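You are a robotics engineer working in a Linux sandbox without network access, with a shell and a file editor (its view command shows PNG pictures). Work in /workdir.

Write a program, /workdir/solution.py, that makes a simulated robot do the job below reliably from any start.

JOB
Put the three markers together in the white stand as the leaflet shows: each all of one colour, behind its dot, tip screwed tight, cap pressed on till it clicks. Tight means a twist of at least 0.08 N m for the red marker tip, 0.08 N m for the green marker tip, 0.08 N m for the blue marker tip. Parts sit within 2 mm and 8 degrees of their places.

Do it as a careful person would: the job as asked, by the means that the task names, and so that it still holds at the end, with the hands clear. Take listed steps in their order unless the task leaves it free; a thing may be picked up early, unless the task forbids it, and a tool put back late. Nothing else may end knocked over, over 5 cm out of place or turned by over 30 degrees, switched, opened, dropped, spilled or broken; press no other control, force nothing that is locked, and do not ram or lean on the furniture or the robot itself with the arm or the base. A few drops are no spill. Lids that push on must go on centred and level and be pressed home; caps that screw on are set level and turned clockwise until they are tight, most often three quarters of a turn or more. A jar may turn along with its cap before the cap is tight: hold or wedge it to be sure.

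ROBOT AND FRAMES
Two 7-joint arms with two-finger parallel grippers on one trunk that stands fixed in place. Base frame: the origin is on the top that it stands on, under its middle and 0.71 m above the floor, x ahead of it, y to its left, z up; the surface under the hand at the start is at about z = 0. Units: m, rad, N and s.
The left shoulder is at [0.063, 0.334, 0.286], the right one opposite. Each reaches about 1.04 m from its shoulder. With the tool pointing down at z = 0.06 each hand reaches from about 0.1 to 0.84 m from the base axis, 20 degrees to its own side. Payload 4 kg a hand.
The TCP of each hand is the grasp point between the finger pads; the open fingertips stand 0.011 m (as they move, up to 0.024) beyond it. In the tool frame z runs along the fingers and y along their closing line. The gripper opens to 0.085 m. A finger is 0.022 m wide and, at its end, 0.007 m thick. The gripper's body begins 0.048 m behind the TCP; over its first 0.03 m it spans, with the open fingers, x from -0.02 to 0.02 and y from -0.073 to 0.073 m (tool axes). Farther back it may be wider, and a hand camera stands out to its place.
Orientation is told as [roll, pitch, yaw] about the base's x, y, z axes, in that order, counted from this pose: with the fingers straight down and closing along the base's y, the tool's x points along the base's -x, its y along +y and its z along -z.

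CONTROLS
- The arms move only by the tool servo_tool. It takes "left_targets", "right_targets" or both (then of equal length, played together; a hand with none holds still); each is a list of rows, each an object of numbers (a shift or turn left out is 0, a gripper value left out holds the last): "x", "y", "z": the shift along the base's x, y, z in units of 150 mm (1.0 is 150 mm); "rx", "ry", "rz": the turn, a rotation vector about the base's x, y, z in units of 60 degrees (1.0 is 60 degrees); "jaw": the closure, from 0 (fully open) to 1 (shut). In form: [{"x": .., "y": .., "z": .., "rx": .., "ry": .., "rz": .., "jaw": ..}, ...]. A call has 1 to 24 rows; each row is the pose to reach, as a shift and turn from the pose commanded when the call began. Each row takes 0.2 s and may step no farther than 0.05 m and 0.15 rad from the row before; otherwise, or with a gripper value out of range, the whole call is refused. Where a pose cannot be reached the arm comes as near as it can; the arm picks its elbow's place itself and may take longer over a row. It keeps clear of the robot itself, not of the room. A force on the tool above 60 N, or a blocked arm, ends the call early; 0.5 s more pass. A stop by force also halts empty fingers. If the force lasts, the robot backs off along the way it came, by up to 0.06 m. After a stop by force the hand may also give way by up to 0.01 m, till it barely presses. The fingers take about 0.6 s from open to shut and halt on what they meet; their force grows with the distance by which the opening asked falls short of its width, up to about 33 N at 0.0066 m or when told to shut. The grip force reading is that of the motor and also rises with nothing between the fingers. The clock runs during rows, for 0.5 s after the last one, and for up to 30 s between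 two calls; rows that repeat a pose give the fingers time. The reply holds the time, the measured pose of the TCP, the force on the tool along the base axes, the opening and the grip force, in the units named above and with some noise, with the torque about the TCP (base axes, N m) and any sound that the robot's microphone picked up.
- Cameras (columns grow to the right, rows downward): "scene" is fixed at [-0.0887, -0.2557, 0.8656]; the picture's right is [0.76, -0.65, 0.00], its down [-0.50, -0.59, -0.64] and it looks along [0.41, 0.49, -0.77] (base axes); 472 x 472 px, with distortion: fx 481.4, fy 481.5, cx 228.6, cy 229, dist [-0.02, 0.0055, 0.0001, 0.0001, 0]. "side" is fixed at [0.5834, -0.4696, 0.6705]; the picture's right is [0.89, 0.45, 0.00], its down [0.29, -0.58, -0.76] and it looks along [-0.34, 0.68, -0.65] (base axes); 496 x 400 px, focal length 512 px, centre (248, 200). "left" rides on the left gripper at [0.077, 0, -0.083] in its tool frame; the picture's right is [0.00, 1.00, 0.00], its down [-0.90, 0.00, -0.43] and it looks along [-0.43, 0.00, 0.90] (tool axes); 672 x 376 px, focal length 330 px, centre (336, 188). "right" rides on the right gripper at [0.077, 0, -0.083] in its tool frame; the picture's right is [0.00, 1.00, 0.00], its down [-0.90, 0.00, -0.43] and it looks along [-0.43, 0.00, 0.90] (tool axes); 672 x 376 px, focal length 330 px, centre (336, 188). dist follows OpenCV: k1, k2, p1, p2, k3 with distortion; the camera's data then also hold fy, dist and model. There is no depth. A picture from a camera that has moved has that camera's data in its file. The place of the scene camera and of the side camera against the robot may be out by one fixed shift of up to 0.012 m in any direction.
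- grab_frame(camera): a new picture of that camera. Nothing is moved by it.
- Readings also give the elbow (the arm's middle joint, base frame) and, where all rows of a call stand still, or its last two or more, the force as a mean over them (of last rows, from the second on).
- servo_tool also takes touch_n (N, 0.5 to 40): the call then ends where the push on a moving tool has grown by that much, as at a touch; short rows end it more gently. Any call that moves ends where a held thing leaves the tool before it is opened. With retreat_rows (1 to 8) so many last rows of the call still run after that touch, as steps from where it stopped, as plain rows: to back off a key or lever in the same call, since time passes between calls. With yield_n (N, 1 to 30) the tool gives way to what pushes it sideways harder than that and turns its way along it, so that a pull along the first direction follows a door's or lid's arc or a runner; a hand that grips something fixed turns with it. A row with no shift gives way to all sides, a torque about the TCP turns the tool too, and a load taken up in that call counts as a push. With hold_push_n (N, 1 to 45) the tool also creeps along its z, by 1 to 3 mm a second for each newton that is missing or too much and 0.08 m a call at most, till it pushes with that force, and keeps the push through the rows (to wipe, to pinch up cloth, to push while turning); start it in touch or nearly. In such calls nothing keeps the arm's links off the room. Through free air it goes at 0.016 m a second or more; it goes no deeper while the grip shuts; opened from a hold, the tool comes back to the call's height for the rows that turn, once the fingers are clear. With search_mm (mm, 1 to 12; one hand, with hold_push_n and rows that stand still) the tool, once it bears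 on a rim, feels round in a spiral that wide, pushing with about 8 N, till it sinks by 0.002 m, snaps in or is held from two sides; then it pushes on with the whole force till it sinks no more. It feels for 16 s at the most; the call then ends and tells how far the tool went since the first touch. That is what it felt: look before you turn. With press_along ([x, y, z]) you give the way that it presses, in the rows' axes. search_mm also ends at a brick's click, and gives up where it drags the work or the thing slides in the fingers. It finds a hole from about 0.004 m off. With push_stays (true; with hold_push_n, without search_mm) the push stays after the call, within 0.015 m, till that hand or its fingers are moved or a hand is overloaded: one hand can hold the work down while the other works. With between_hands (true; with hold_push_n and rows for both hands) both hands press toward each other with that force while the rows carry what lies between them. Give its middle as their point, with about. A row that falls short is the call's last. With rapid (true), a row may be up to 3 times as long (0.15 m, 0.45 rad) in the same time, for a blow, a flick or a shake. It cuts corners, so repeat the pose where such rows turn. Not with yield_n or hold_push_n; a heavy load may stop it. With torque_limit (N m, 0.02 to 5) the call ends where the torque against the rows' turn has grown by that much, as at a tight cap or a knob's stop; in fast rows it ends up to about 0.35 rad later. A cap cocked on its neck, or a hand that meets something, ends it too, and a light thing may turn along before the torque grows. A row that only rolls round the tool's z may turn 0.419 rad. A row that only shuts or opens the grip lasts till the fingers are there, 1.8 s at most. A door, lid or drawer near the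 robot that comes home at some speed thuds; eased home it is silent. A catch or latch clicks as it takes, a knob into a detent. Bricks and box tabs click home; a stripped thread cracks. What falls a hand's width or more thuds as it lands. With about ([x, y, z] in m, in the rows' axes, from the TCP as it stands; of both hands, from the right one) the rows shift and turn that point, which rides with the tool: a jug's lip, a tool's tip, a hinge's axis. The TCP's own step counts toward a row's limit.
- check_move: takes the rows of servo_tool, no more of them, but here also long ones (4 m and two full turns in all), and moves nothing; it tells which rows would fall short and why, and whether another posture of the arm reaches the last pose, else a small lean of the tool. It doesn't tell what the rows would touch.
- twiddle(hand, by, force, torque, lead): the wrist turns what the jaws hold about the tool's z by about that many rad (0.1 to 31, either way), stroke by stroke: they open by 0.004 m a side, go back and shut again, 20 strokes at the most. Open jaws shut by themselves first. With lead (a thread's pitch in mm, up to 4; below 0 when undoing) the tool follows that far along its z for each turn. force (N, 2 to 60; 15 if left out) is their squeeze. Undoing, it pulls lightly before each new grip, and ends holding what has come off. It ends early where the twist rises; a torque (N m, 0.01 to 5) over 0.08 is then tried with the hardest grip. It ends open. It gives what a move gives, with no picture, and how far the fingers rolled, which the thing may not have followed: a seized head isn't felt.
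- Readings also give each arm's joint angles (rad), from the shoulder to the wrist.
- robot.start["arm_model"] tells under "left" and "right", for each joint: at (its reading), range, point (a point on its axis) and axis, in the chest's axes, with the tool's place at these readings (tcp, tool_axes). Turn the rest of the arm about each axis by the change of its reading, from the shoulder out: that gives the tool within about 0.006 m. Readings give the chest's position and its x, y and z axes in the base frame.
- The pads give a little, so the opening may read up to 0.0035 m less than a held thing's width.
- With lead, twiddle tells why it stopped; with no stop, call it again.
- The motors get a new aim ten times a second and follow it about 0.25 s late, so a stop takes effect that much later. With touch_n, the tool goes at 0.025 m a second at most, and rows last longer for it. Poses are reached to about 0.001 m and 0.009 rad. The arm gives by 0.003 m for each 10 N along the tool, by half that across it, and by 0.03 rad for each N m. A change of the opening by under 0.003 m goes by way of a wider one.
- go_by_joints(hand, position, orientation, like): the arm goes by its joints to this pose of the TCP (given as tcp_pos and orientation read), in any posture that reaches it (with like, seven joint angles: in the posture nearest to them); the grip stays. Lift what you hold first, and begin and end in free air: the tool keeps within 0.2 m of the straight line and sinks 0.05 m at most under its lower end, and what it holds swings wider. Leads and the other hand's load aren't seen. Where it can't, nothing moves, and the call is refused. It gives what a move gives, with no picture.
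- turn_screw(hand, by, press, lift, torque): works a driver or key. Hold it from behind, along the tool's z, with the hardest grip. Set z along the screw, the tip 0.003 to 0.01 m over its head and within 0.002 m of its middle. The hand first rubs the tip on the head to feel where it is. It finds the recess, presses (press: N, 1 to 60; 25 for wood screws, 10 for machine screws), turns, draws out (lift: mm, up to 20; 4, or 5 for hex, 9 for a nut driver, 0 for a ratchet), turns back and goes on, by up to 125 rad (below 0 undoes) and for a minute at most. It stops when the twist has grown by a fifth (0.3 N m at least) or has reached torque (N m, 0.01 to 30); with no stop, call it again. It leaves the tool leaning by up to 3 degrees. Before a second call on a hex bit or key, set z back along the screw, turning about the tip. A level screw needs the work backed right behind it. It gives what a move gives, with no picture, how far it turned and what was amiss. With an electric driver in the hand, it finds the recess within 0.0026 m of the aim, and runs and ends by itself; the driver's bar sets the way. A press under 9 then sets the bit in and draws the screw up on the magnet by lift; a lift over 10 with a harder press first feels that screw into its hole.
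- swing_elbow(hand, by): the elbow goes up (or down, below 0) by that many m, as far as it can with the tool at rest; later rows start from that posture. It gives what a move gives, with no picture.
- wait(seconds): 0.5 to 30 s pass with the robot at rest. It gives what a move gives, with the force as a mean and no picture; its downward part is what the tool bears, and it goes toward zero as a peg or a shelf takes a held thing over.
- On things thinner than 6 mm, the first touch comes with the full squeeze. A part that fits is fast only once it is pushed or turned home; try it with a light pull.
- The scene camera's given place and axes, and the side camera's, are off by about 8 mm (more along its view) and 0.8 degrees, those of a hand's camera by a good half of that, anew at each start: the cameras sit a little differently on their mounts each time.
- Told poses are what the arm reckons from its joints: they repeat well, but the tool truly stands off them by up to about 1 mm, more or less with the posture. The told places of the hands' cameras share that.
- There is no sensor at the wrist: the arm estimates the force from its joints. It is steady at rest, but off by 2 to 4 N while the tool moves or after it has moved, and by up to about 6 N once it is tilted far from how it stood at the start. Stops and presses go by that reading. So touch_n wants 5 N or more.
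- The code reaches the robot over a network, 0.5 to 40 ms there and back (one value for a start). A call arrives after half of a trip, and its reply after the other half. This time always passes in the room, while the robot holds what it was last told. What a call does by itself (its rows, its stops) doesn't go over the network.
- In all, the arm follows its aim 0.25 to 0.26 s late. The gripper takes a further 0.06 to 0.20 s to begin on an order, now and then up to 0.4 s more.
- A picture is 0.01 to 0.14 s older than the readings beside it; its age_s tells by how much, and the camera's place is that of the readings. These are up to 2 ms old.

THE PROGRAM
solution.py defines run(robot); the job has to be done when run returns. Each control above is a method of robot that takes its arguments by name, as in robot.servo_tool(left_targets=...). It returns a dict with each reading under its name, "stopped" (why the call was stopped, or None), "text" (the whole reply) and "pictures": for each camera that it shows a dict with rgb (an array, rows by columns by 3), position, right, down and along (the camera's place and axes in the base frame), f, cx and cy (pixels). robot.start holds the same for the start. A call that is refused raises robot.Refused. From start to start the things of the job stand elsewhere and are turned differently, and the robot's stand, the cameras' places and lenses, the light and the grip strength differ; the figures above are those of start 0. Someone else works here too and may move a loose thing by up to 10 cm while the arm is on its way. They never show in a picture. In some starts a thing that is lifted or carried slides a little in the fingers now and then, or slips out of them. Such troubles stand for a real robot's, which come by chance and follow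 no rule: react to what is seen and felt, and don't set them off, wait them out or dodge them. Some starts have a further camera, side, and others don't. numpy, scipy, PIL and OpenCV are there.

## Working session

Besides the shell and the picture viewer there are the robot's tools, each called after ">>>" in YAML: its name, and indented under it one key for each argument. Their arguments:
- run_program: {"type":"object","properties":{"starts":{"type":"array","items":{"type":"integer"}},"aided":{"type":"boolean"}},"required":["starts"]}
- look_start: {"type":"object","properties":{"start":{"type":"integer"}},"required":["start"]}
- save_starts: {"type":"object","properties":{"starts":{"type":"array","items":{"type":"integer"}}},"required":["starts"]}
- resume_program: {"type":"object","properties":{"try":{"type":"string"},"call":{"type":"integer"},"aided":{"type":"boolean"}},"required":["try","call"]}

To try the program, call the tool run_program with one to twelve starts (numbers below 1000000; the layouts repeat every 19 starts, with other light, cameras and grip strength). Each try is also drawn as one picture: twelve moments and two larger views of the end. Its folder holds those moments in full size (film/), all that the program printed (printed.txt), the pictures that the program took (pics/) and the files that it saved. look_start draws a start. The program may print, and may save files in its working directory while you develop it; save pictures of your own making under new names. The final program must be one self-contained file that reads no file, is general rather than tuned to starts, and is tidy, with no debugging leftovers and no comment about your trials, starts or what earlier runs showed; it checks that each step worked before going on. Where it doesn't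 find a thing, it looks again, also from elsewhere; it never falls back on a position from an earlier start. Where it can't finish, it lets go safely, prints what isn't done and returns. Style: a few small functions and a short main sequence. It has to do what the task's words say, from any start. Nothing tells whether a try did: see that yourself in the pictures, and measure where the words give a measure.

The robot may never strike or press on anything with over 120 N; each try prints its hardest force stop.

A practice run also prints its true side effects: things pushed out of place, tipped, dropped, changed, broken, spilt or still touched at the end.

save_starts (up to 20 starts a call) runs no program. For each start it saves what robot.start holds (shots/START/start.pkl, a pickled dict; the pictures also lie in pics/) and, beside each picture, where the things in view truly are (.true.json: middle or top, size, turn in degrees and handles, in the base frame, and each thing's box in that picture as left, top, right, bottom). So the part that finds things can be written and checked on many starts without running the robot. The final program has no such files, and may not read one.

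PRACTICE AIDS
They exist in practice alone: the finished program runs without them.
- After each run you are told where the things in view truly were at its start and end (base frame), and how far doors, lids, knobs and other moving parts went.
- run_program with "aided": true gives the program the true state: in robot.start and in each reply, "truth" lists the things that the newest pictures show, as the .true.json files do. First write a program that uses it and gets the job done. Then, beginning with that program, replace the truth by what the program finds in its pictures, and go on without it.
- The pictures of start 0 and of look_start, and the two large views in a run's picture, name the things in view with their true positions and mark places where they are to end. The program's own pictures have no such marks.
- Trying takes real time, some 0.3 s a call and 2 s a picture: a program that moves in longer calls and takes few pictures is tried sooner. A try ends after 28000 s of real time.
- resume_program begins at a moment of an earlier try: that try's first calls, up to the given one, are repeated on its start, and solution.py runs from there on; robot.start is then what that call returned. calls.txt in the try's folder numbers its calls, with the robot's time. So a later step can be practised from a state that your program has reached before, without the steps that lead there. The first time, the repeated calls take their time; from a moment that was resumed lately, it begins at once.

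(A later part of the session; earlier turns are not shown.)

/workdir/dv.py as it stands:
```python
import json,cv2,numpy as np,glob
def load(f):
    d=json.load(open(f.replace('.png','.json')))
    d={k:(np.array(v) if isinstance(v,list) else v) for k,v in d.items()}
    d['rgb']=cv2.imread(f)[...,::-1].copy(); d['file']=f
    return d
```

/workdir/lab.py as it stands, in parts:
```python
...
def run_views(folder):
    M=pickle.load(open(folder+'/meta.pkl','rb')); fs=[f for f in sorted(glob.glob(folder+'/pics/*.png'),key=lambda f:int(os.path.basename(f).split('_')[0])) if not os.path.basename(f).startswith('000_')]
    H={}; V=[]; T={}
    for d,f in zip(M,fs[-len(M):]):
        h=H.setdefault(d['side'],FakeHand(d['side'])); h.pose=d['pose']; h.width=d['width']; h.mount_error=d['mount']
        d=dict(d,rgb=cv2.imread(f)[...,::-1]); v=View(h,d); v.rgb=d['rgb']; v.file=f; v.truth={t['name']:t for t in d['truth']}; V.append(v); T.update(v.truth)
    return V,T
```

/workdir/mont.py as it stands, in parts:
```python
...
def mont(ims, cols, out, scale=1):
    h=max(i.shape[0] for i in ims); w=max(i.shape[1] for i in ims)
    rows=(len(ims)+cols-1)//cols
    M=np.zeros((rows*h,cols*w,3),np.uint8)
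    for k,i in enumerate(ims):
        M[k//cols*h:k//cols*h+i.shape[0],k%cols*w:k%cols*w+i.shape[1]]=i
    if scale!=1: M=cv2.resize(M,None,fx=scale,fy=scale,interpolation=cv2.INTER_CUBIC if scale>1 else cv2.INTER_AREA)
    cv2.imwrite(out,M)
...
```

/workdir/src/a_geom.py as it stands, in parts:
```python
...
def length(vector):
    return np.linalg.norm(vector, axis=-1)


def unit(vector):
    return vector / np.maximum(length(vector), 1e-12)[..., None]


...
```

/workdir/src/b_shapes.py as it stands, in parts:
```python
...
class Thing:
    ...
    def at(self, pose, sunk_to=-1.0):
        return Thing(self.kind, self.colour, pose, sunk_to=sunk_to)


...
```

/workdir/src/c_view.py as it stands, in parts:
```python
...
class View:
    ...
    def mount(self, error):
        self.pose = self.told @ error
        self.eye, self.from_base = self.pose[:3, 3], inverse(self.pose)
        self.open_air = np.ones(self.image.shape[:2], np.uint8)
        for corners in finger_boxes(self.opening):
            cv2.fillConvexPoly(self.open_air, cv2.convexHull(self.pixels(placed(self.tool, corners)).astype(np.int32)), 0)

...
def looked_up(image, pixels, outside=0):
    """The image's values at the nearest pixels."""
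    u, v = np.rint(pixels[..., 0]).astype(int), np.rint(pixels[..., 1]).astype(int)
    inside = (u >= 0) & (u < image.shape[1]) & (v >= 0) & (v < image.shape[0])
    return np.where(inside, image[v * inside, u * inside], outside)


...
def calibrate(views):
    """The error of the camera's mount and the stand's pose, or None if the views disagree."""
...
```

```bash
cd /workdir; cat src/e_search.py src/m_hand.py src/dev.py exp.py lab.py build.sh
```

```text
# ---------------------------------------------------------------- finding the parts

RADIUS = {"barrel": 0.013, "cartridge": 0.008, "tip": 0.013, "cap": 0.013}
WORKSPACE = np.array([[0.06, -0.50], [0.70, 0.56]])
CONVINCING = 0.45


def is_upright(pose):
    return tilt_of(pose) < 25 * DEG


def resting_ways(part):
    """The part in each way that it can rest at the origin: on the table, on the board or in it."""
    ways = {"cartridge": [part.at(frame(UP * 0.005), BOARD_TOP)], "barrel": [part.at(frame(UP * 0.010))]}.get(part.kind, [])
    for level in (0, BOARD_TOP):
        ways.append(part.at(frame(UP * level)))
        if part.kind == "cap":
            ways.append(part.at(frame(UP * (level + part.size), (np.pi, 0, 0))))
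        for heading in np.arange(0, 360, 15) * DEG:
            lying = frame(UP * (level + RADIUS[part.kind]), UP * heading) @ frame(turn=(0, np.pi / 2, 0))
            ways.append(part.at(lying @ frame(-UP * part.size / 2)))
    return ways


def skin_of(part):
    """Points just under the coloured sides of a part, and the ways that they face."""
    profile = np.array([(point[2], length(point[:2])) for paint, points, _ in SHAPES[part.kind] if paint == OWN for point in points])
    heights = np.linspace(profile[0, 0] + 0.004, profile[-1, 0] - 0.004, 8)
    outward = np.array([ring(0, 1, (np.arange(4) * 90 + 30 * k) * DEG) / MM for k in range(8)])
    radii = np.minimum(np.interp(heights, *profile.T), RADIUS[part.kind]) - 0.002
    points = placed(part.pose, outward * radii[:, None, None] + UP * heights[:, None, None])
    return points[points[..., 2] > part.sunk_to], outward[points[..., 2] > part.sunk_to] @ part.pose[:3, :3].T


def unexplained(view, colour, others):
    """Where a colour shows that no other thing accounts for; NaN where something hides the view."""
    pieces = [piece for other in others for piece in outlines(view, other)]
    same = np.array([0] + [piece[1] == PAINTS.index(colour) for piece in pieces], np.uint8)[drawn(view, pieces)]
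    mask = np.where(cv2.dilate(same, np.ones((5, 5))), 0.2, view.masks[PAINTS.index(colour)])
    return np.where(view.open_air, mask, np.nan)


def guesses(views, part, others, region):
    """The likeliest poses of a part, by how much of its skin shows its colour."""
    masks = [unexplained(view, part.colour, others) for view in views]

    def coloured_share(points, outward):
        hits = weights = 0
        for view, mask in zip(views, masks):
            values = looked_up(mask, view.pixels(points), np.nan)
            weight = np.maximum((unit(view.eye - points) * outward).sum(-1), 0) * np.isfinite(values)
            hits, weights = hits + (weight * np.nan_to_num(values)).sum(-1), weights + weight.sum(-1)
        return hits / (weights + 0.03 * points.shape[1])

    grid = np.mgrid[region[0, 0]:region[1, 0]:0.004, region[0, 1]:region[1, 1]:0.004, 0:1].reshape(3, -1).T
    promise = np.max([coloured_share(grid[:, None] + UP * height, UP) for height in (0.012, 0.024, 0.036)], axis=0)
    grid, promise = grid[np.argsort(-promise)], -np.sort(-promise)
    ways, ranking = resting_ways(part), []
    for number, way in enumerate(ways):
        spots = grid[promise > 0.15][:3000] if abs(way.pose[2, 2]) > 0.5 else grid[promise > 0.5][:500]
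        points, outward = skin_of(way)
        ranking.append(np.c_[coloured_share(spots[:, None] + points, outward), spots,
                             np.tile([number, *way.pose[:3, 2]], (len(spots), 1))])
    ranking = np.vstack(ranking)
    while len(ranking) and ranking[:, 0].max() > 0.35:
        best = ranking[ranking[:, 0].argmax()]
        way = ways[int(best[4])]
        yield part.at(shifted(way.pose, best[1:4]), way.sunk_to)
        ranking = ranking[(length(ranking[:, 1:4] - best[1:4]) > 0.02) | (ranking[:, 5:] @ best[5:] < 0.7)]


def turn_label(views, barrel, others, step=90):
    """Turns a barrel about its axis to where its foot and label suit the pictures best."""
    turned = [barrel.at(barrel.pose @ frame(turn=UP * angle * DEG), barrel.sunk_to) for angle in range(0, 360, step)]
    scores = [likeness(views, trial, others)[0] for trial in turned]
    barrel.pose = turned[int(np.argmax(scores + 0.01 * (np.arange(len(turned)) == 0)))].pose


def settle(views, part, others):
    """Fits a roughly placed part, and tells how well the pictures bear it out."""
    doubt = (10, 10, 2, 3, 3, 20)
    fit(views, [part], doubt, others, reaches=(9, 6, 4, 3))
    if part.kind == "barrel":
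        turn_label(views, part, others, 15 if is_upright(part.pose) else 90)
    fit(views, [part], doubt, others, reaches=(4, 3, 2))
    score, points = likeness(views, part, others)
    return score * min(1, points / 60)


def search(views, part, others, region=WORKSPACE):
    """Sets the part's pose if the pictures show it."""
    best, best_score = None, CONVINCING
    for guess in itertools.islice(guesses(views, part, others, region), 10):
        score = settle(views, guess, others)
        if score > best_score:
            best, best_score = guess, score
        if best_score > 0.75:
            break
    if best:
        part.pose, part.sunk_to = best.pose, best.sunk_to
    return best_score if best else 0


# ---------------------------------------------------------------- moving a hand

FULL_OPENING = 0.085
TRAVEL_HEIGHT = 0.33
CAMERA_ON_TOOL = np.array([0.077, 0.0, -0.083])


class Hand:
    """One arm: its last readings, the pose it was last told, and its camera's calibration."""

    def __init__(self, robot, side):
        self.robot, self.side = robot, side
        self.outward = 1 if side == "left" else -1
        self.shoulder = np.array(robot.start["arm_model"][side]["point"][1]) + robot.start["chest position"]
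        self.mount_error = np.eye(4)
        self.parked = False
        self.note(robot.start)
        self.aim = self.pose

    def note(self, reply):
        position, angles, self.width, self.joints, self.elbow = (
            np.array(reply[f"{self.side}_{name}"])
            for name in ("tcp_pos", "orientation", "grip_width", "joint angles", "elbow"))
        self.pose = frame(position, Rotation.from_euler("xyz", angles).as_rotvec()) @ FINGERS_DOWN
        return reply

    def use(self, control, **options):
        """Runs one of the robot's own skills with this hand."""
        reply = self.note(getattr(self.robot, control)(hand=self.side, **options))
        self.aim = self.pose
        return reply

    def look(self):
        self.note(self.robot.wait(seconds=0.5))
        return View(self, self.robot.grab_frame(camera=self.side)["pictures"][self.side])

    def rolled_at(self, position, roll, pitch=0):
        """A pose with the wrist rolled so many degrees outward, and the fingers pitched forward."""
        yaw = self.bearing(frame(position)) + self.outward * roll * DEG
        return tool_pose(position, yaw) @ frame(turn=(0, -pitch * DEG, 0))

    def bearing(self, tool):
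        return np.arctan2(*(tool[:2, 3] - self.shoulder[:2])[::-1])

    def roll(self, tool):
        """The wrist's roll for a pose, from 0 to a full turn; it cannot pass through 0."""
        return (yaw_and_lean(tool)[0] - self.bearing(tool)) % (2 * np.pi)

    def path(self, poses, step=0.045, turn_step=0.14):
        """Short steps through the poses. Large turns go the way round that the wrist allows."""
        steps, last = [], self.aim
        felt = np.pi - self.outward * self.joints[6]
        roll = felt + wrapped(self.roll(last) - felt)
        for pose in poses:
            (yaw, lean), (new_yaw, new_lean) = yaw_and_lean(last), yaw_and_lean(pose)
            swing = wrapped(self.bearing(pose) - self.bearing(last))
            turn = wrapped(new_yaw - yaw)
            if abs(turn) > 0.2 or abs(swing) > 0.2:
                turn = self.roll(pose) - roll + swing
            shift = pose[:3, 3] - last[:3, 3]
            count = int(max(length(shift) / step, np.hypot(turn, length(new_lean - lean)) / turn_step)) + 1
            count += int(count * min(abs(turn), length(new_lean - lean)) * length(new_lean + lean) / 8)
            steps += [tool_pose(last[:3, 3] + share * shift, yaw + share * turn, lean + share * (new_lean - lean))
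                      for share in np.arange(1, count + 1) / count]
            last, roll = pose, roll + turn - swing
        return steps

    def rows(self, steps, opening=None):
        rows, last = [], np.zeros(3)
        for pose in steps:
            turn = turn_of(pose @ inverse(self.aim))
            turn = min((turn, turn - 2 * np.pi * unit(turn)), key=lambda same: length(same - last))
            values = np.r_[(pose[:3, 3] - self.aim[:3, 3]) / 0.15, turn / (60 * DEG)]
            rows.append(dict(zip(("x", "y", "z", "rx", "ry", "rz"), values.tolist())))
            if opening is not None:
                rows[-1]["jaw"] = float(np.clip(1 - opening / FULL_OPENING, 0, 1))
            last = turn
        return {f"{self.side}_targets": rows}

    def can_follow(self, poses):
        steps = self.path(poses)
        steps = steps[::-1][::len(steps) // 24 + 1][::-1]
        try:
            return "fall short" not in self.robot.check_move(**self.rows(steps))["text"]
        except self.robot.Refused:
            return False

    def move(self, *poses, opening=None, step=0.045, **options):
        """Goes through the poses. Only a touch that was asked for may end the move early."""
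        steps = self.path(poses, step)
        calls = len(steps) // 22 + 1
        for numbers in np.array_split(np.arange(len(steps)), calls):
            reply = self.note(self.robot.servo_tool(**self.rows([steps[k] for k in numbers], opening), **options))
            short = "out of reach" in reply["text"]
            self.aim = self.pose if reply["stopped"] or short else steps[numbers[-1]]
            if short or (reply["stopped"] and "touch_n" not in options):
                raise Trouble(f"the {self.side} hand did not get there: {reply['stopped'] or 'out of reach'}")
            if reply["stopped"]:
                break
        return reply

    def grip(self, opening):
        self.move(self.aim, opening=opening)

    def trim(self, pose):
        """Goes to a nearby pose and takes out what the arm is left off it sideways."""
        for _ in range(4):
            miss = pose[:3, 3] - self.pose[:3, 3]
            turn = turn_of(pose @ inverse(self.pose))
            if length(miss[:2]) < 0.5 * MM and abs(miss[2]) < 1.2 * MM and length(turn) < 0.6 * DEG:
                return
            share = 0.7 if length(miss) < 1.5 * MM else 1.0
            aim = frame(turn=share * turn) @ self.aim
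            aim[:3, 3] = self.aim[:3, 3] + share * miss
            self.move(aim)

    def raised(self, height, pose=None):
        pose = self.aim if pose is None else pose
        return shifted(pose, UP * max(0.0, height - pose[2, 3]))

    def lift_elbow(self):
        wrist = placed(self.pose, (0, 0, -WRIST_BACK))
        across = unit(np.cross(wrist - self.shoulder, UP))
        if abs(np.dot(self.elbow - self.shoulder, across)) > 0.12:
            self.use("swing_elbow", by=0.3)

    def park(self):
        if not self.parked:
            spot = tool_pose(self.shoulder * (1, 1, 0) + (0.27, 0.2 * self.outward, TRAVEL_HEIGHT))
            roll = np.clip(np.pi - self.outward * self.joints[6], 1.2, 5.1)
            self.move(self.raised(TRAVEL_HEIGHT), tool_pose(spot[:3, 3], self.bearing(spot) + roll))
            self.parked = True


WRIST_BACK = 0.31

# DEV
import pickle, time
_meta=[]; _truth={}
def dlog(*a):
    with open('log.txt','a') as f: print(*a,file=f)
def dev_wrap(robot):
    for name in ('servo_tool','twiddle','swing_elbow','go_by_joints','check_move'):
        def make(name,f):
            def g(**kw):
                h=kw.get('hand') or ('left' if 'left_targets' in kw else 'right')
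                try: r=f(**kw)
                except Exception as e:
                    dlog('      . REFUSED',name,h,e); raise
                extra=[l[:200] for l in r['text'].split('\n') if not l.startswith(('left_','right_','chest','time_s','right joints','left joints'))]
                opts={k:v for k,v in kw.items() if not k.endswith('targets') and k!='hand'}
                if name=='check_move': dlog('      . check',h,extra)
                else: dlog('      .',name.replace('servo_tool','mv'),h[0],r['time_s'],r[h+'_tcp_pos'],[round(a/DEG) for a in r[h+'_orientation']],'F',r[h+'_wrist_force'],'w',r[h+'_grip_width'],'j',*[round(j,1) for j in r[h+'_joint angles']],opts or '',extra or '')
                return r
            return g
        setattr(robot,name,make(name,getattr(robot,name)))
    grab=robot.grab_frame
    def grab_frame(**kw):
        r=grab(**kw); _truth.update({t['name']:t for t in r.get('truth',[])}); _truth['_now']=r.get('truth',[]); return r
    robot.grab_frame=grab_frame
    init=View.__init__
    def view_init(self,hand,picture):
        init(self,hand,picture); self.number=len(_meta)
        _meta.append(dict({k:v for k,v in picture.items() if k!='rgb'},side=hand.side,pose=hand.pose,width=hand.width,mount=hand.mount_error,truth=_truth.get('_now',[])))
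        pickle.dump(_meta,open('meta.pkl','wb')); dlog('      . view',self.number)
    View.__init__=view_init
def run(robot):
    dev_wrap(robot)
    L,R=Hand(robot,'left'),Hand(robot,'right')
    for hand,other in ((L,R),(R,L)):
        other.park(); hand.parked=False
        hand.move(hand.raised(0.33),opening=0.085)
        views=[]
        for x,y,z,pitch in ((0.38,0.25,0.33,0),(0.2,0.25,0.33,0),(0.2,0.06,0.33,0),(0.38,0.06,0.33,0),(0.42,0.12,0.38,40)):
            pose=hand.rolled_at((x,y*hand.outward,z),42,pitch)
            for side in (-1,1):
                hand.move(pose@frame((0,side*0.022,0))); views.append(hand.look())
        st=[stand_pose_from(v,d) for v in views if (d:=find_dots(v)) is not None]
        if not st: print('no stand'); continue
        c=st[-1][:3,3]
        hand.move(hand.rolled_at((c[0],c[1],0.3),50))
        for roll,h,pitch in ((50,0.17,0),(120,0.17,-20),(190,0.17,0),(260,0.15,0)):
            hand.move(hand.rolled_at((c[0],c[1],h),roll,pitch)); views.append(hand.look())
"""offline helpers"""
import pickle,sys,glob,os,time
import numpy as np
np.set_printoptions(precision=3,suppress=True,linewidth=200)
for _f in sorted(glob.glob('/workdir/src/[a-w]_*.py')): exec(compile(open(_f).read(),_f,'exec'))
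from mont import mont
class FakeHand:
    def __init__(s,side='right'): s.mount_error=np.eye(4); s.side=side
def views_of(s,folder='data'):
    D=pickle.load(open(f'/workdir/{folder}/{s}.pkl','rb')); H={}; V=[]; T={}
    for d in D:
        h=H.setdefault(d['side'],FakeHand(d['side']))
        h.pose=d['pose']; h.width=d['width']; v=View(h,d); v.rgb=d['rgb']; v.tag=d['tag']; V.append(v)
        T.update({t['name']:t for t in d['truth']})
    return V,T
def calibrated(s,folder='data'):
    V,T=views_of(s,folder)
    for side in {v.hand.side for v in V}:
        W=[v for v in V if v.hand.side==side]
        e,st=calibrate(W)
        for v in W: v.mount(e)
    return V,T,st
NAMES={'barrel':'marker barrel','cartridge':'ink cartridge','tip':'marker tip','cap':'marker cap'}
def true_things(T):
    out=[]
    for c in COLOURS:
        for k,n in NAMES.items():
            t=T[f'{c} {n}']; th=Thing(k,c); th.tilt=t['tilt']
            th.pose=frame(t['centre'],UP*(t['yaw']+90)*DEG)@frame((0,0,-th.size/2)); out.append(th)
    return out
def overlay(view,things,scale=4,crop=None,pad=14,others=(),marks=True):
    im=cv2.resize((np.clip(view.image*0.62,0,1)**0.85*255).astype(np.uint8)[...,::-1],None,fx=scale,fy=scale,interpolation=cv2.INTER_CUBIC)
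    own=[p for t in things for p in outlines(view,t)]
    E=visible_edges(view,own,[p for t in others for p in outlines(view,t)])
    if len(E) and marks:
        for e in E:
            cv2.circle(im,tuple(np.rint((e[3:5]+0.5)*scale-0.5).astype(int).tolist()),1 if scale>2 else 0,(0,255,255),-1)
    if crop:
        c=(view.pixels(things[0].middle)+0.5)*scale
        im=cv2.getRectSubPix(im,crop,(float(c[0]),float(c[1])))
    return im
from dv import load as load_pic
CAM_IN_TOOL=np.eye(4); CAM_IN_TOOL[:3,:3]=Rotation.from_matrix(np.array([[0,1,0],[-0.9013,0,-0.4332],[-0.4332,0,0.9013]]).T).as_matrix(); CAM_IN_TOOL[:3,3]=(0.077,0,-0.083)
def file_view(f,mount=np.eye(4),width=0.085):
    d=load_pic(f); h=FakeHand(); h.width=width; h.mount_error=mount
    told=frame(d['position'],Rotation.from_matrix(np.transpose([d['right'],d['down'],d['along']])).as_rotvec())
    h.pose=told@inverse(CAM_IN_TOOL); v=View(h,d); v.rgb=d['rgb']; return v
def run_views(folder):
    M=pickle.load(open(folder+'/meta.pkl','rb')); fs=[f for f in sorted(glob.glob(folder+'/pics/*.png'),key=lambda f:int(os.path.basename(f).split('_')[0])) if not os.path.basename(f).startswith('000_')]
    H={}; V=[]; T={}
    for d,f in zip(M,fs[-len(M):]):
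        h=H.setdefault(d['side'],FakeHand(d['side'])); h.pose=d['pose']; h.width=d['width']; h.mount_error=d['mount']
        d=dict(d,rgb=cv2.imread(f)[...,::-1]); v=View(h,d); v.rgb=d['rgb']; v.file=f; v.truth={t['name']:t for t in d['truth']}; V.append(v); T.update(v.truth)
    return V,T
cat src/[a-w]_*.py src/dev.py exp.py > solution.py && python3 -c "import ast;ast.parse(open('solution.py').read())"
```

```bash
cd /workdir; cat mont.py; ls shots/0 shots/0/pics; python3 - <<'E'
import cv2,glob,numpy as np
ims=[]
for s in range(19):
    im=cv2.imread(f'shots/{s}/pics/000_scene.png'); im=cv2.resize(im,(400,400),interpolation=cv2.INTER_AREA)
    cv2.putText(im,str(s),(5,25),0,0.9,(0,0,255),2); ims.append(im)
ims.append(np.zeros_like(ims[0]))
cv2.imwrite('tmp/m.png',np.vstack([np.hstack(ims[i*5:i*5+5]) for i in range(4)]))
E
cat runs/010_start5/log.txt | head -60
```

```text
import sys, cv2, numpy as np
def mont(ims, cols, out, scale=1):
    h=max(i.shape[0] for i in ims); w=max(i.shape[1] for i in ims)
    rows=(len(ims)+cols-1)//cols
    M=np.zeros((rows*h,cols*w,3),np.uint8)
    for k,i in enumerate(ims):
        M[k//cols*h:k//cols*h+i.shape[0],k%cols*w:k%cols*w+i.shape[1]]=i
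    if scale!=1: M=cv2.resize(M,None,fx=scale,fy=scale,interpolation=cv2.INTER_CUBIC if scale>1 else cv2.INTER_AREA)
    cv2.imwrite(out,M)
if __name__=='__main__':
    out=sys.argv[1]; cols=int(sys.argv[2]); sc=float(sys.argv[3])
    ims=[]
    for f in sys.argv[4:]:
        i=cv2.imread(f)
        cv2.putText(i,f[-28:],(2,12),0,0.4,(0,255,255),1)
        ims.append(i)
    mont(ims,cols,out,sc)
shots/0:
pics
start.pkl

shots/0/pics:
000_left.json
000_left.png
000_left.true.json
000_right.json
000_right.png
000_right.true.json
000_scene.json
000_scene.png
000_scene.true.json
000_side.json
000_side.png
000_side.true.json
      . mv r 2.2 [0.3338, -0.5338, 0.3295] [0, 0, 32] F [-0.7, -0.2, -1.4] w 0.0852 j 0.5 0.2 1.4 1.7 -0.2 1.4 -1.7  
      . mv l 2.9 [0.5412, 0.0532, 0.3299] [0, 0, 0] F [1.0, -0.3, -0.3] w 0.0852 j 0.4 0.6 -0.4 0.9 0.2 1.6 2.5  
      . mv l 4.6 [0.3891, 0.2317, 0.3296] [0, 0, 27] F [2.4, -1.4, -0.1] w 0.0852 j 0.0 0.1 -0.3 1.7 0.0 1.4 2.3  
      . view 0
      . mv l 6.4 [0.3705, 0.27, 0.3299] [0, 0, 27] F [2.3, -3.7, 0.8] w 0.0852 j -0.1 0.0 -0.3 1.8 0.0 1.4 2.5  
      . view 1
      . mv l 9.1 [0.2042, 0.2288, 0.3294] [0, 0, 10] F [1.7, 0.5, 0.8] w 0.0852 j 0.1 -0.4 -0.3 2.0 -0.1 1.4 2.6  
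      . view 2
      . mv l 10.9 [0.1963, 0.2719, 0.3304] [0, 0, 10] F [0.9, -2.3, -0.3] w 0.0852 j 0.1 -0.4 -0.2 2.1 -0.1 1.5 2.7  
      . view 3
      . mv l 14.4 [0.1929, 0.0402, 0.3299] [0, 0, -21] F [-1.3, -0.6, 1.0] w 0.0852 j 0.4 0.1 -0.8 1.7 0.1 1.4 2.3  
      . view 4
      . mv l 17.0 [0.2085, 0.0807, 0.33] [0, 0, -21] F [1.1, -2.3, 0.5] w 0.0852 j 0.2 -0.0 -0.7 1.8 -0.0 1.4 2.5  
      . view 5
      . mv l 19.6 [0.381, 0.0382, 0.3295] [0, 0, 1] F [0.9, -0.8, 0.5] w 0.0852 j 0.3 0.4 -0.6 1.4 0.2 1.4 2.2  
      . view 6
      . mv l 21.4 [0.3795, 0.0828, 0.3298] [0, 0, 1] F [-0.3, -3.1, 1.7] w 0.0852 j 0.2 0.3 -0.6 1.5 0.2 1.4 2.3  
      . view 7
      . mv l 24.2 [0.4239, 0.0984, 0.3801] [0, -40, 11] F [1.1, -1.5, -0.1] w 0.0852 j 0.4 0.1 -0.6 1.8 0.8 1.1 1.6  
      . view 8
      . mv l 26.0 [0.4161, 0.1425, 0.3795] [0, -40, 11] F [2.0, -2.1, 1.8] w 0.0852 j 0.3 -0.1 -0.6 1.9 0.7 1.0 1.8  
      . view 9
      . mv l 29.1 [0.2903, -0.0927, 0.2998] [0, 0, -12] F [0.6, -0.2, 0.1] w 0.0852 j 0.6 0.5 -0.8 1.3 0.4 1.4 2.0  
      . mv l 30.3 [0.2902, -0.0924, 0.1704] [0, 0, -12] F [0.9, -0.6, 2.8] w 0.0852 j 0.6 0.7 -0.7 1.6 0.5 1.1 1.9  
      . view 10
      . mv l 34.0 [0.2911, -0.092, 0.1701] [0, 20, 58] F [0.6, -0.8, -1.1] w 0.0852 j 0.4 0.6 -0.6 1.8 -0.0 0.8 1.2  
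      . view 11
      . mv l 37.7 [0.2901, -0.0924, 0.17] [0, 0, 128] F [0.2, -1.3, -0.5] w 0.0852 j 1.0 0.5 -0.1 1.6 0.1 1.0 -0.2  
      . view 12
      . mv l 41.1 [0.2906, -0.0925, 0.1497] [0, 0, -162] F [0.7, -0.3, 2.4] w 0.0852 j 1.2 0.6 0.2 1.6 -0.1 1.0 -1.3  
      . view 13
      . mv l 46.8 [0.3315, 0.5362, 0.3303] [0, 0, -72] F [2.1, -1.7, -0.9] w 0.0852 j 0.5 0.1 1.3 1.7 -0.1 1.4 -1.0  
      . mv r 47.5 [0.3339, -0.5339, 0.3295] [0, 0, 32] F [-1.1, 0.5, -0.3] w 0.0852 j 0.5 0.2 1.4 1.7 -0.2 1.4 -1.7  
      . mv r 51.8 [0.3519, -0.4014, 0.3298] [0, 0, -177] F [0.2, -0.3, -0.9] w 0.0852 j 0.9 -0.1 1.0 1.8 0.1 1.4 0.2  
      . mv r 56.2 [0.3698, -0.2696, 0.33] [0, 0, -27] F [0.5, -1.0, -1.8] w 0.0852 j 1.3 -0.0 1.1 1.8 0.0 1.4 2.5  
      . view 14
      . mv r 58.0 [0.3904, -0.2303, 0.3291] [0, 0, -27] F [0.0, -0.1, -2.3] w 0.0852 j 1.3 0.1 1.2 1.7 -0.1 1.4 2.6  
      . view 15
      . mv r 61.4 [0.196, -0.2707, 0.33] [0, 0, -10] F [0.5, -0.6, -1.2] w 0.0852 j 1.4 -0.5 0.5 2.1 0.2 1.5 2.0  
      . view 16
      . mv r 63.2 [0.2038, -0.2277, 0.3299] [0, 0, -10] F [-0.3, 0.3, -0.7] w 0.0852 j 1.4 -0.4 0.5 2.1 0.2 1.5 2.0  
      . view 17
      . mv r 66.3 [0.2083, -0.081, 0.3301] [0, 0, 22] F [0.8, 0.6, -1.7] w 0.0852 j 1.6 -0.1 0.6 1.8 0.0 1.4 2.4  
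      . view 18
      . mv r 68.1 [0.1915, -0.0397, 0.3302] [0, 0, 22] F [1.1, 1.3, -0.7] w 0.0852 j 1.7 0.0 0.5 1.8 -0.0 1.4 2.4  
      . view 19
      . mv r 71.7 [0.3794, -0.0816, 0.3293] [0, 0, -1] F [-0.4, 0.9, -0.9] w 0.0852 j 1.3 0.3 0.8 1.5 -0.2 1.4 2.7  
      . view 20
      . mv r 73.5 [0.3799, -0.0372, 0.3301] [0, 0, -1] F [-1.0, -1.0, 0.3] w 0.0852 j 1.3 0.4 0.8 1.4 -0.2 1.5 2.6  
      . view 21
      . mv r 76.3 [0.4155, -0.141, 0.3794] [0, -40, -11] F [0.1, 2.5, -3.9] w 0.0852 j 1.7 -0.1 0.7 1.9 0.8 1.1 1.6  
      . view 22
      . mv r 78.9 [0.4241, -0.0993, 0.3799] [0, -40, -11] F [2.2, 2.3, -0.3] w 0.0852 j 1.7 0.0 0.7 1.8 0.7 1.1 1.7  
      . view 23
      . mv r 81.7 [0.29, -0.0908, 0.3004] [0, 0, -3] F [-0.3, 0.7, -0.7] w 0.0852 j 1.5 0.1 0.8 1.8 -0.0 1.3 2.4  
      . mv r 83.7 [0.2905, -0.0899, 0.1703] [0, 0, -3] F [0.8, 0.1, -1.5] w 0.0852 j 1.4 0.3 0.8 2.1 -0.3 0.8 2.6  
      . view 24
      . mv r 87.3 [0.2902, -0.0898, 0.1698] [0, 20, -73] F [-0.2, -2.3, -0.4] w 0.0852 j 1.2 0.3 0.9 2.2 -0.8 0.9 2.1  
      . view 25
      . mv r 90.9 [0.2902, -0.0894, 0.1704] [0, 0, -143] F [1.1, 0.9, -0.7] w 0.0852 j 1.8 0.5 1.4 2.1 -0.6 1.0 0.6  
```

View /workdir/tmp/m.png

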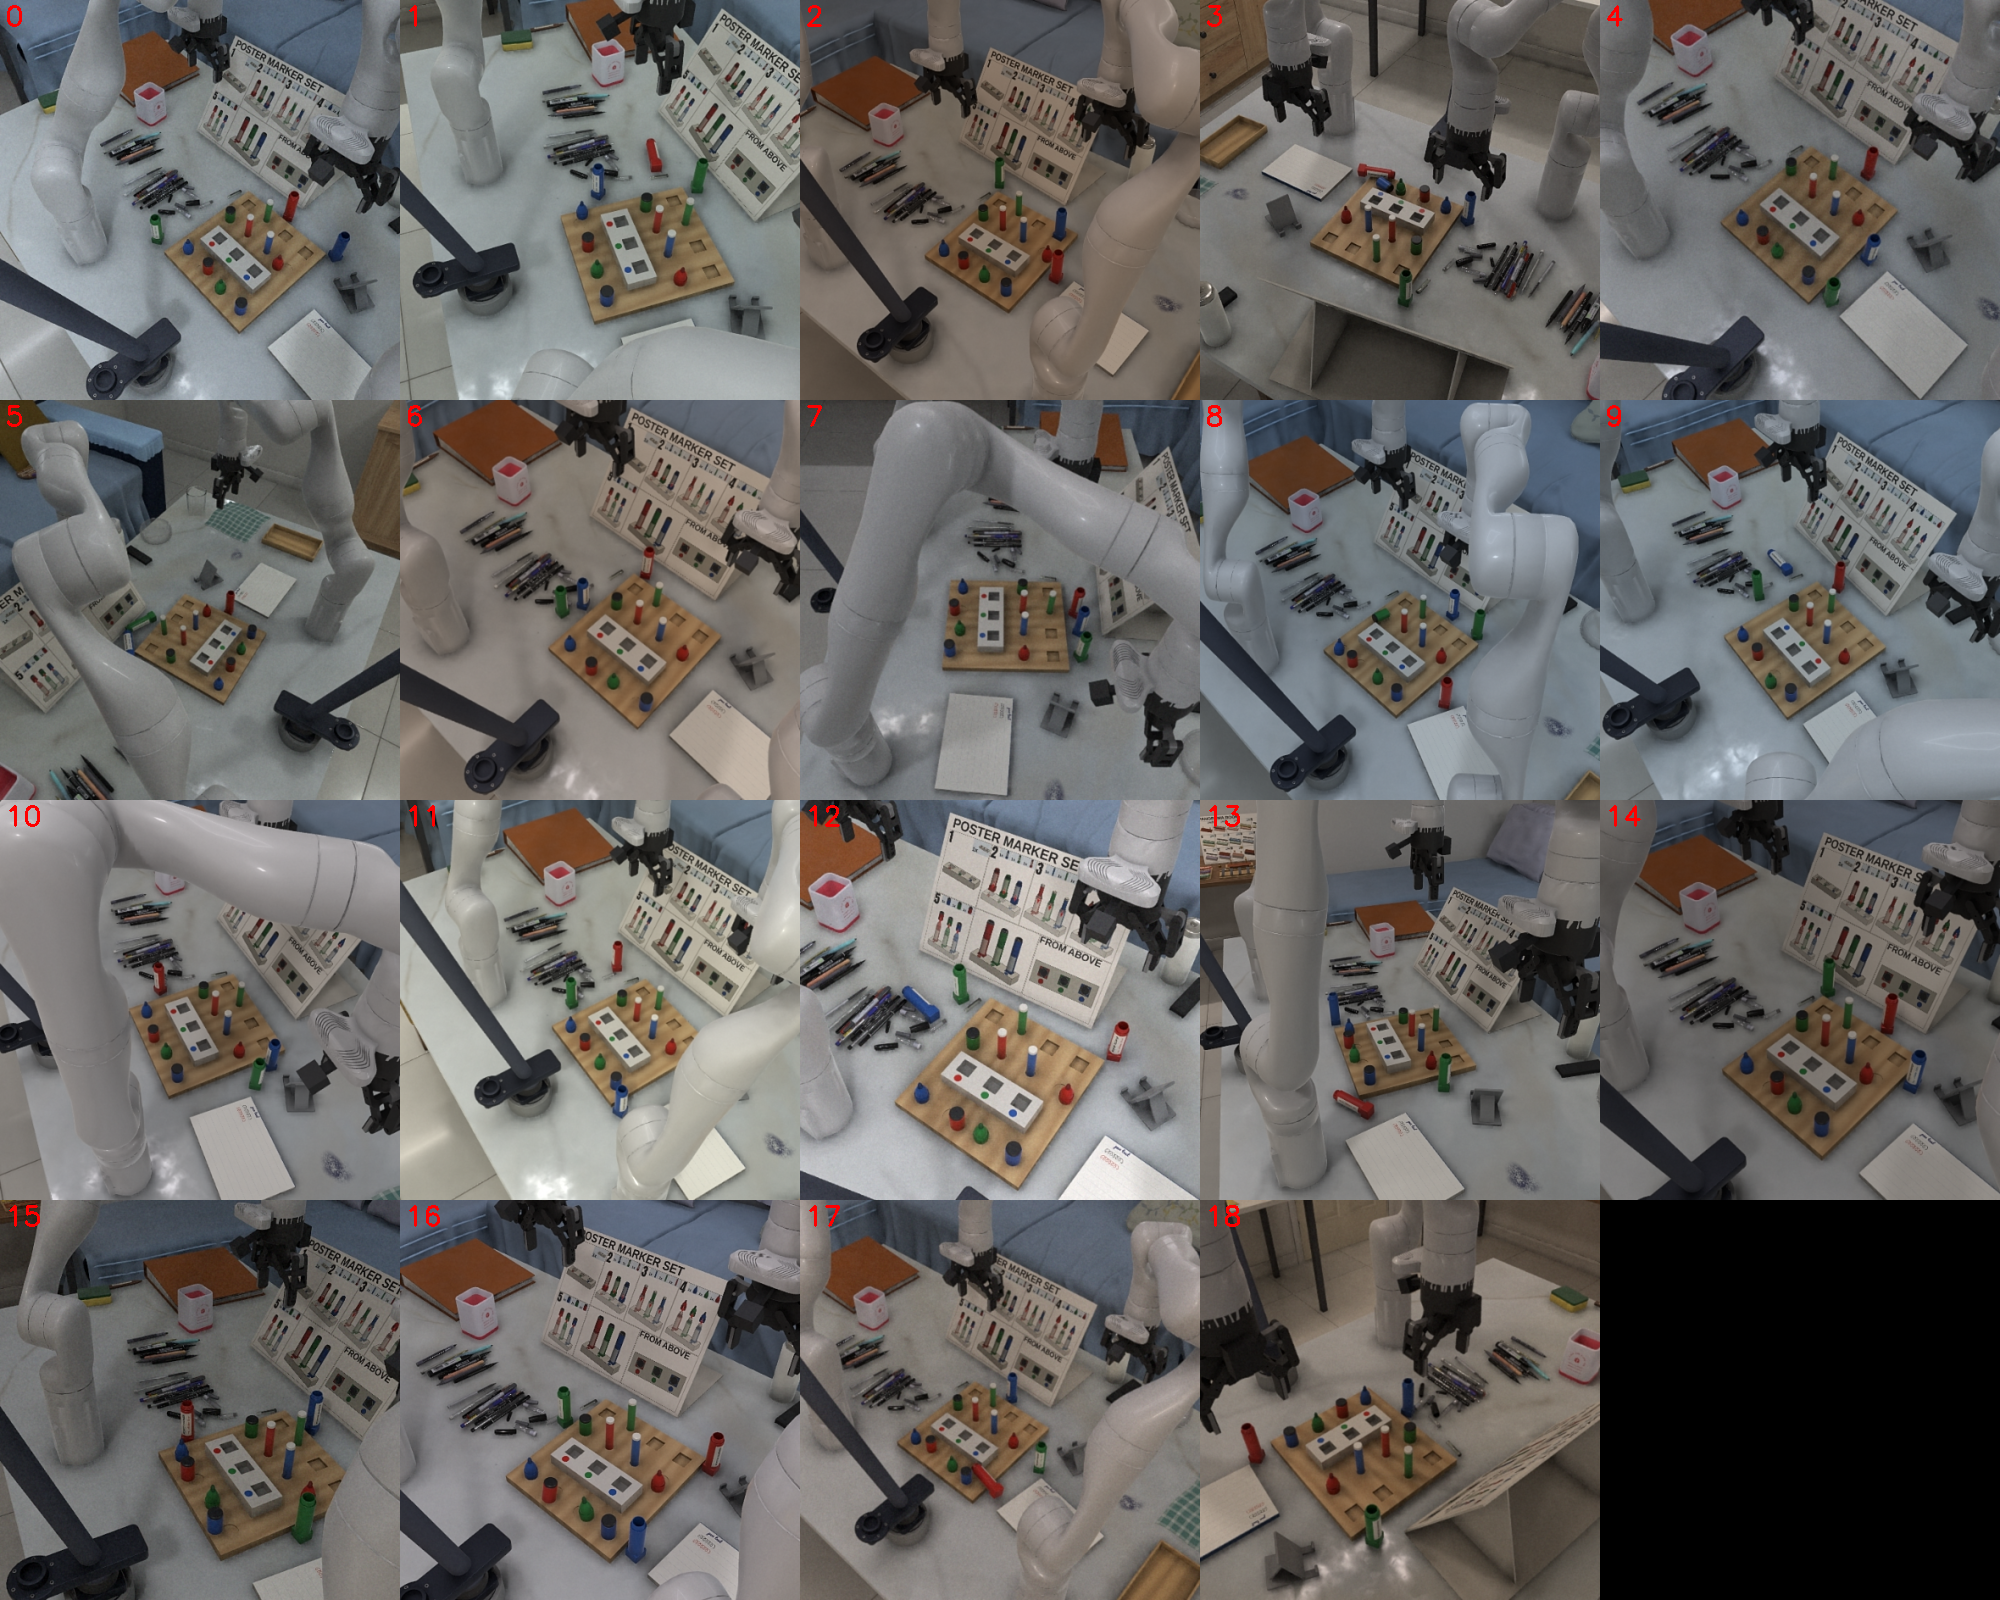

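```bash
cd /workdir; cat > src/f_map.py <<'E'


# ---------------------------------------------------------------- a map of what stands on the table

CELL = 0.002
MAP_ORIGIN = np.array([0.0, -0.6])
MAP_SHAPE = (400, 600)


def stereo_points(first, second):
    """The points that two views from side by side agree on."""
    base = second.eye - first.eye
    right = unit(base)
    down = unit(np.cross(first.pose[:3, 2], right))
    axes = np.transpose([right, down, np.cross(right, down)])
    margin = 128
    size = (int(first.size[0]) + margin, int(first.size[1]))
    lens = np.array([[first.focal, 0, first.centre[0]], [0, first.focal, first.centre[1]], [0, 0, 1]])
    wide = lens + [[0, 0, margin], [0, 0, 0], [0, 0, 0]]
    greys, valid = [], []
    for view in (first, second):
        warp = wide @ axes.T @ view.pose[:3, :3] @ np.linalg.inv(lens)
        greys.append(cv2.warpPerspective((np.sqrt(view.image / 2).clip(0, 1) * 255).astype(np.uint8), warp, size))
        valid.append(cv2.erode(cv2.warpPerspective(view.open_air, warp, size), np.ones((11, 11))))
    matcher = cv2.StereoSGBM_create(0, margin, 5, P1=600, P2=3600, disp12MaxDiff=1, uniquenessRatio=12,
                                    speckleWindowSize=60, speckleRange=1, mode=cv2.STEREO_SGBM_MODE_HH)
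    disparity = matcher.compute(*greys) / 16
    v, u = np.nonzero((disparity > 8) & (valid[0] > 0))
    keep = looked_up(valid[1], np.c_[u - disparity[v, u], v]) > 0
    u, v = u[keep], v[keep]
    depth = first.focal * length(base) / disparity[v, u]
    stereo_points.debug = greys, disparity
    return first.eye + (np.c_[u, v, np.ones(len(u))] @ np.linalg.inv(wide).T * depth[:, None]) @ axes.T
E
cat > tmp/s1.py <<'E'
from lab import *
s=sys.argv[1]
V,T=run_views(f'runs/010_start{s}')
for W in (V[:14],V[14:]):
    e,st=calibrate(W)
    for v in W: v.mount(e)
ims=[];maps=[]
def hm(P):
    H=np.full(MAP_SHAPE,-1.0); c=((P[:,:2]-MAP_ORIGIN)/CELL).astype(int); ok=(c>=0).all(1)&(c<MAP_SHAPE).all(1)
    np.maximum.at(H,tuple(c[ok].T),P[ok,2]); return H
def col(H,top=0.12):
    im=cv2.applyColorMap((np.clip((H+0.01)/(top+0.01),0,1)*255).astype(np.uint8),cv2.COLORMAP_TURBO); im[H<-0.5]=0; return im[::-1,::-1]
for k in (0,2,4,6,8,14,16,18,20,22):
    t=time.time(); P=stereo_points(V[k],V[k+1]); print(k,len(P),time.time()-t)
    maps.append(col(hm(P)))
mont(maps,3,'tmp/m.png')
E
python3 tmp/s1.py 12
```

```text
0 174383 0.18559932708740234
2 161700 0.15533852577209473
4 165959 0.15679931640625
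6 168308 0.1530289649963379
8 146466 0.1532115936279297
14 166082 0.15081143379211426
16 162557 0.1525099277496338
18 168476 0.15603947639465332
20 163895 0.15652942657470703
22 144371 0.15111780166625977
```

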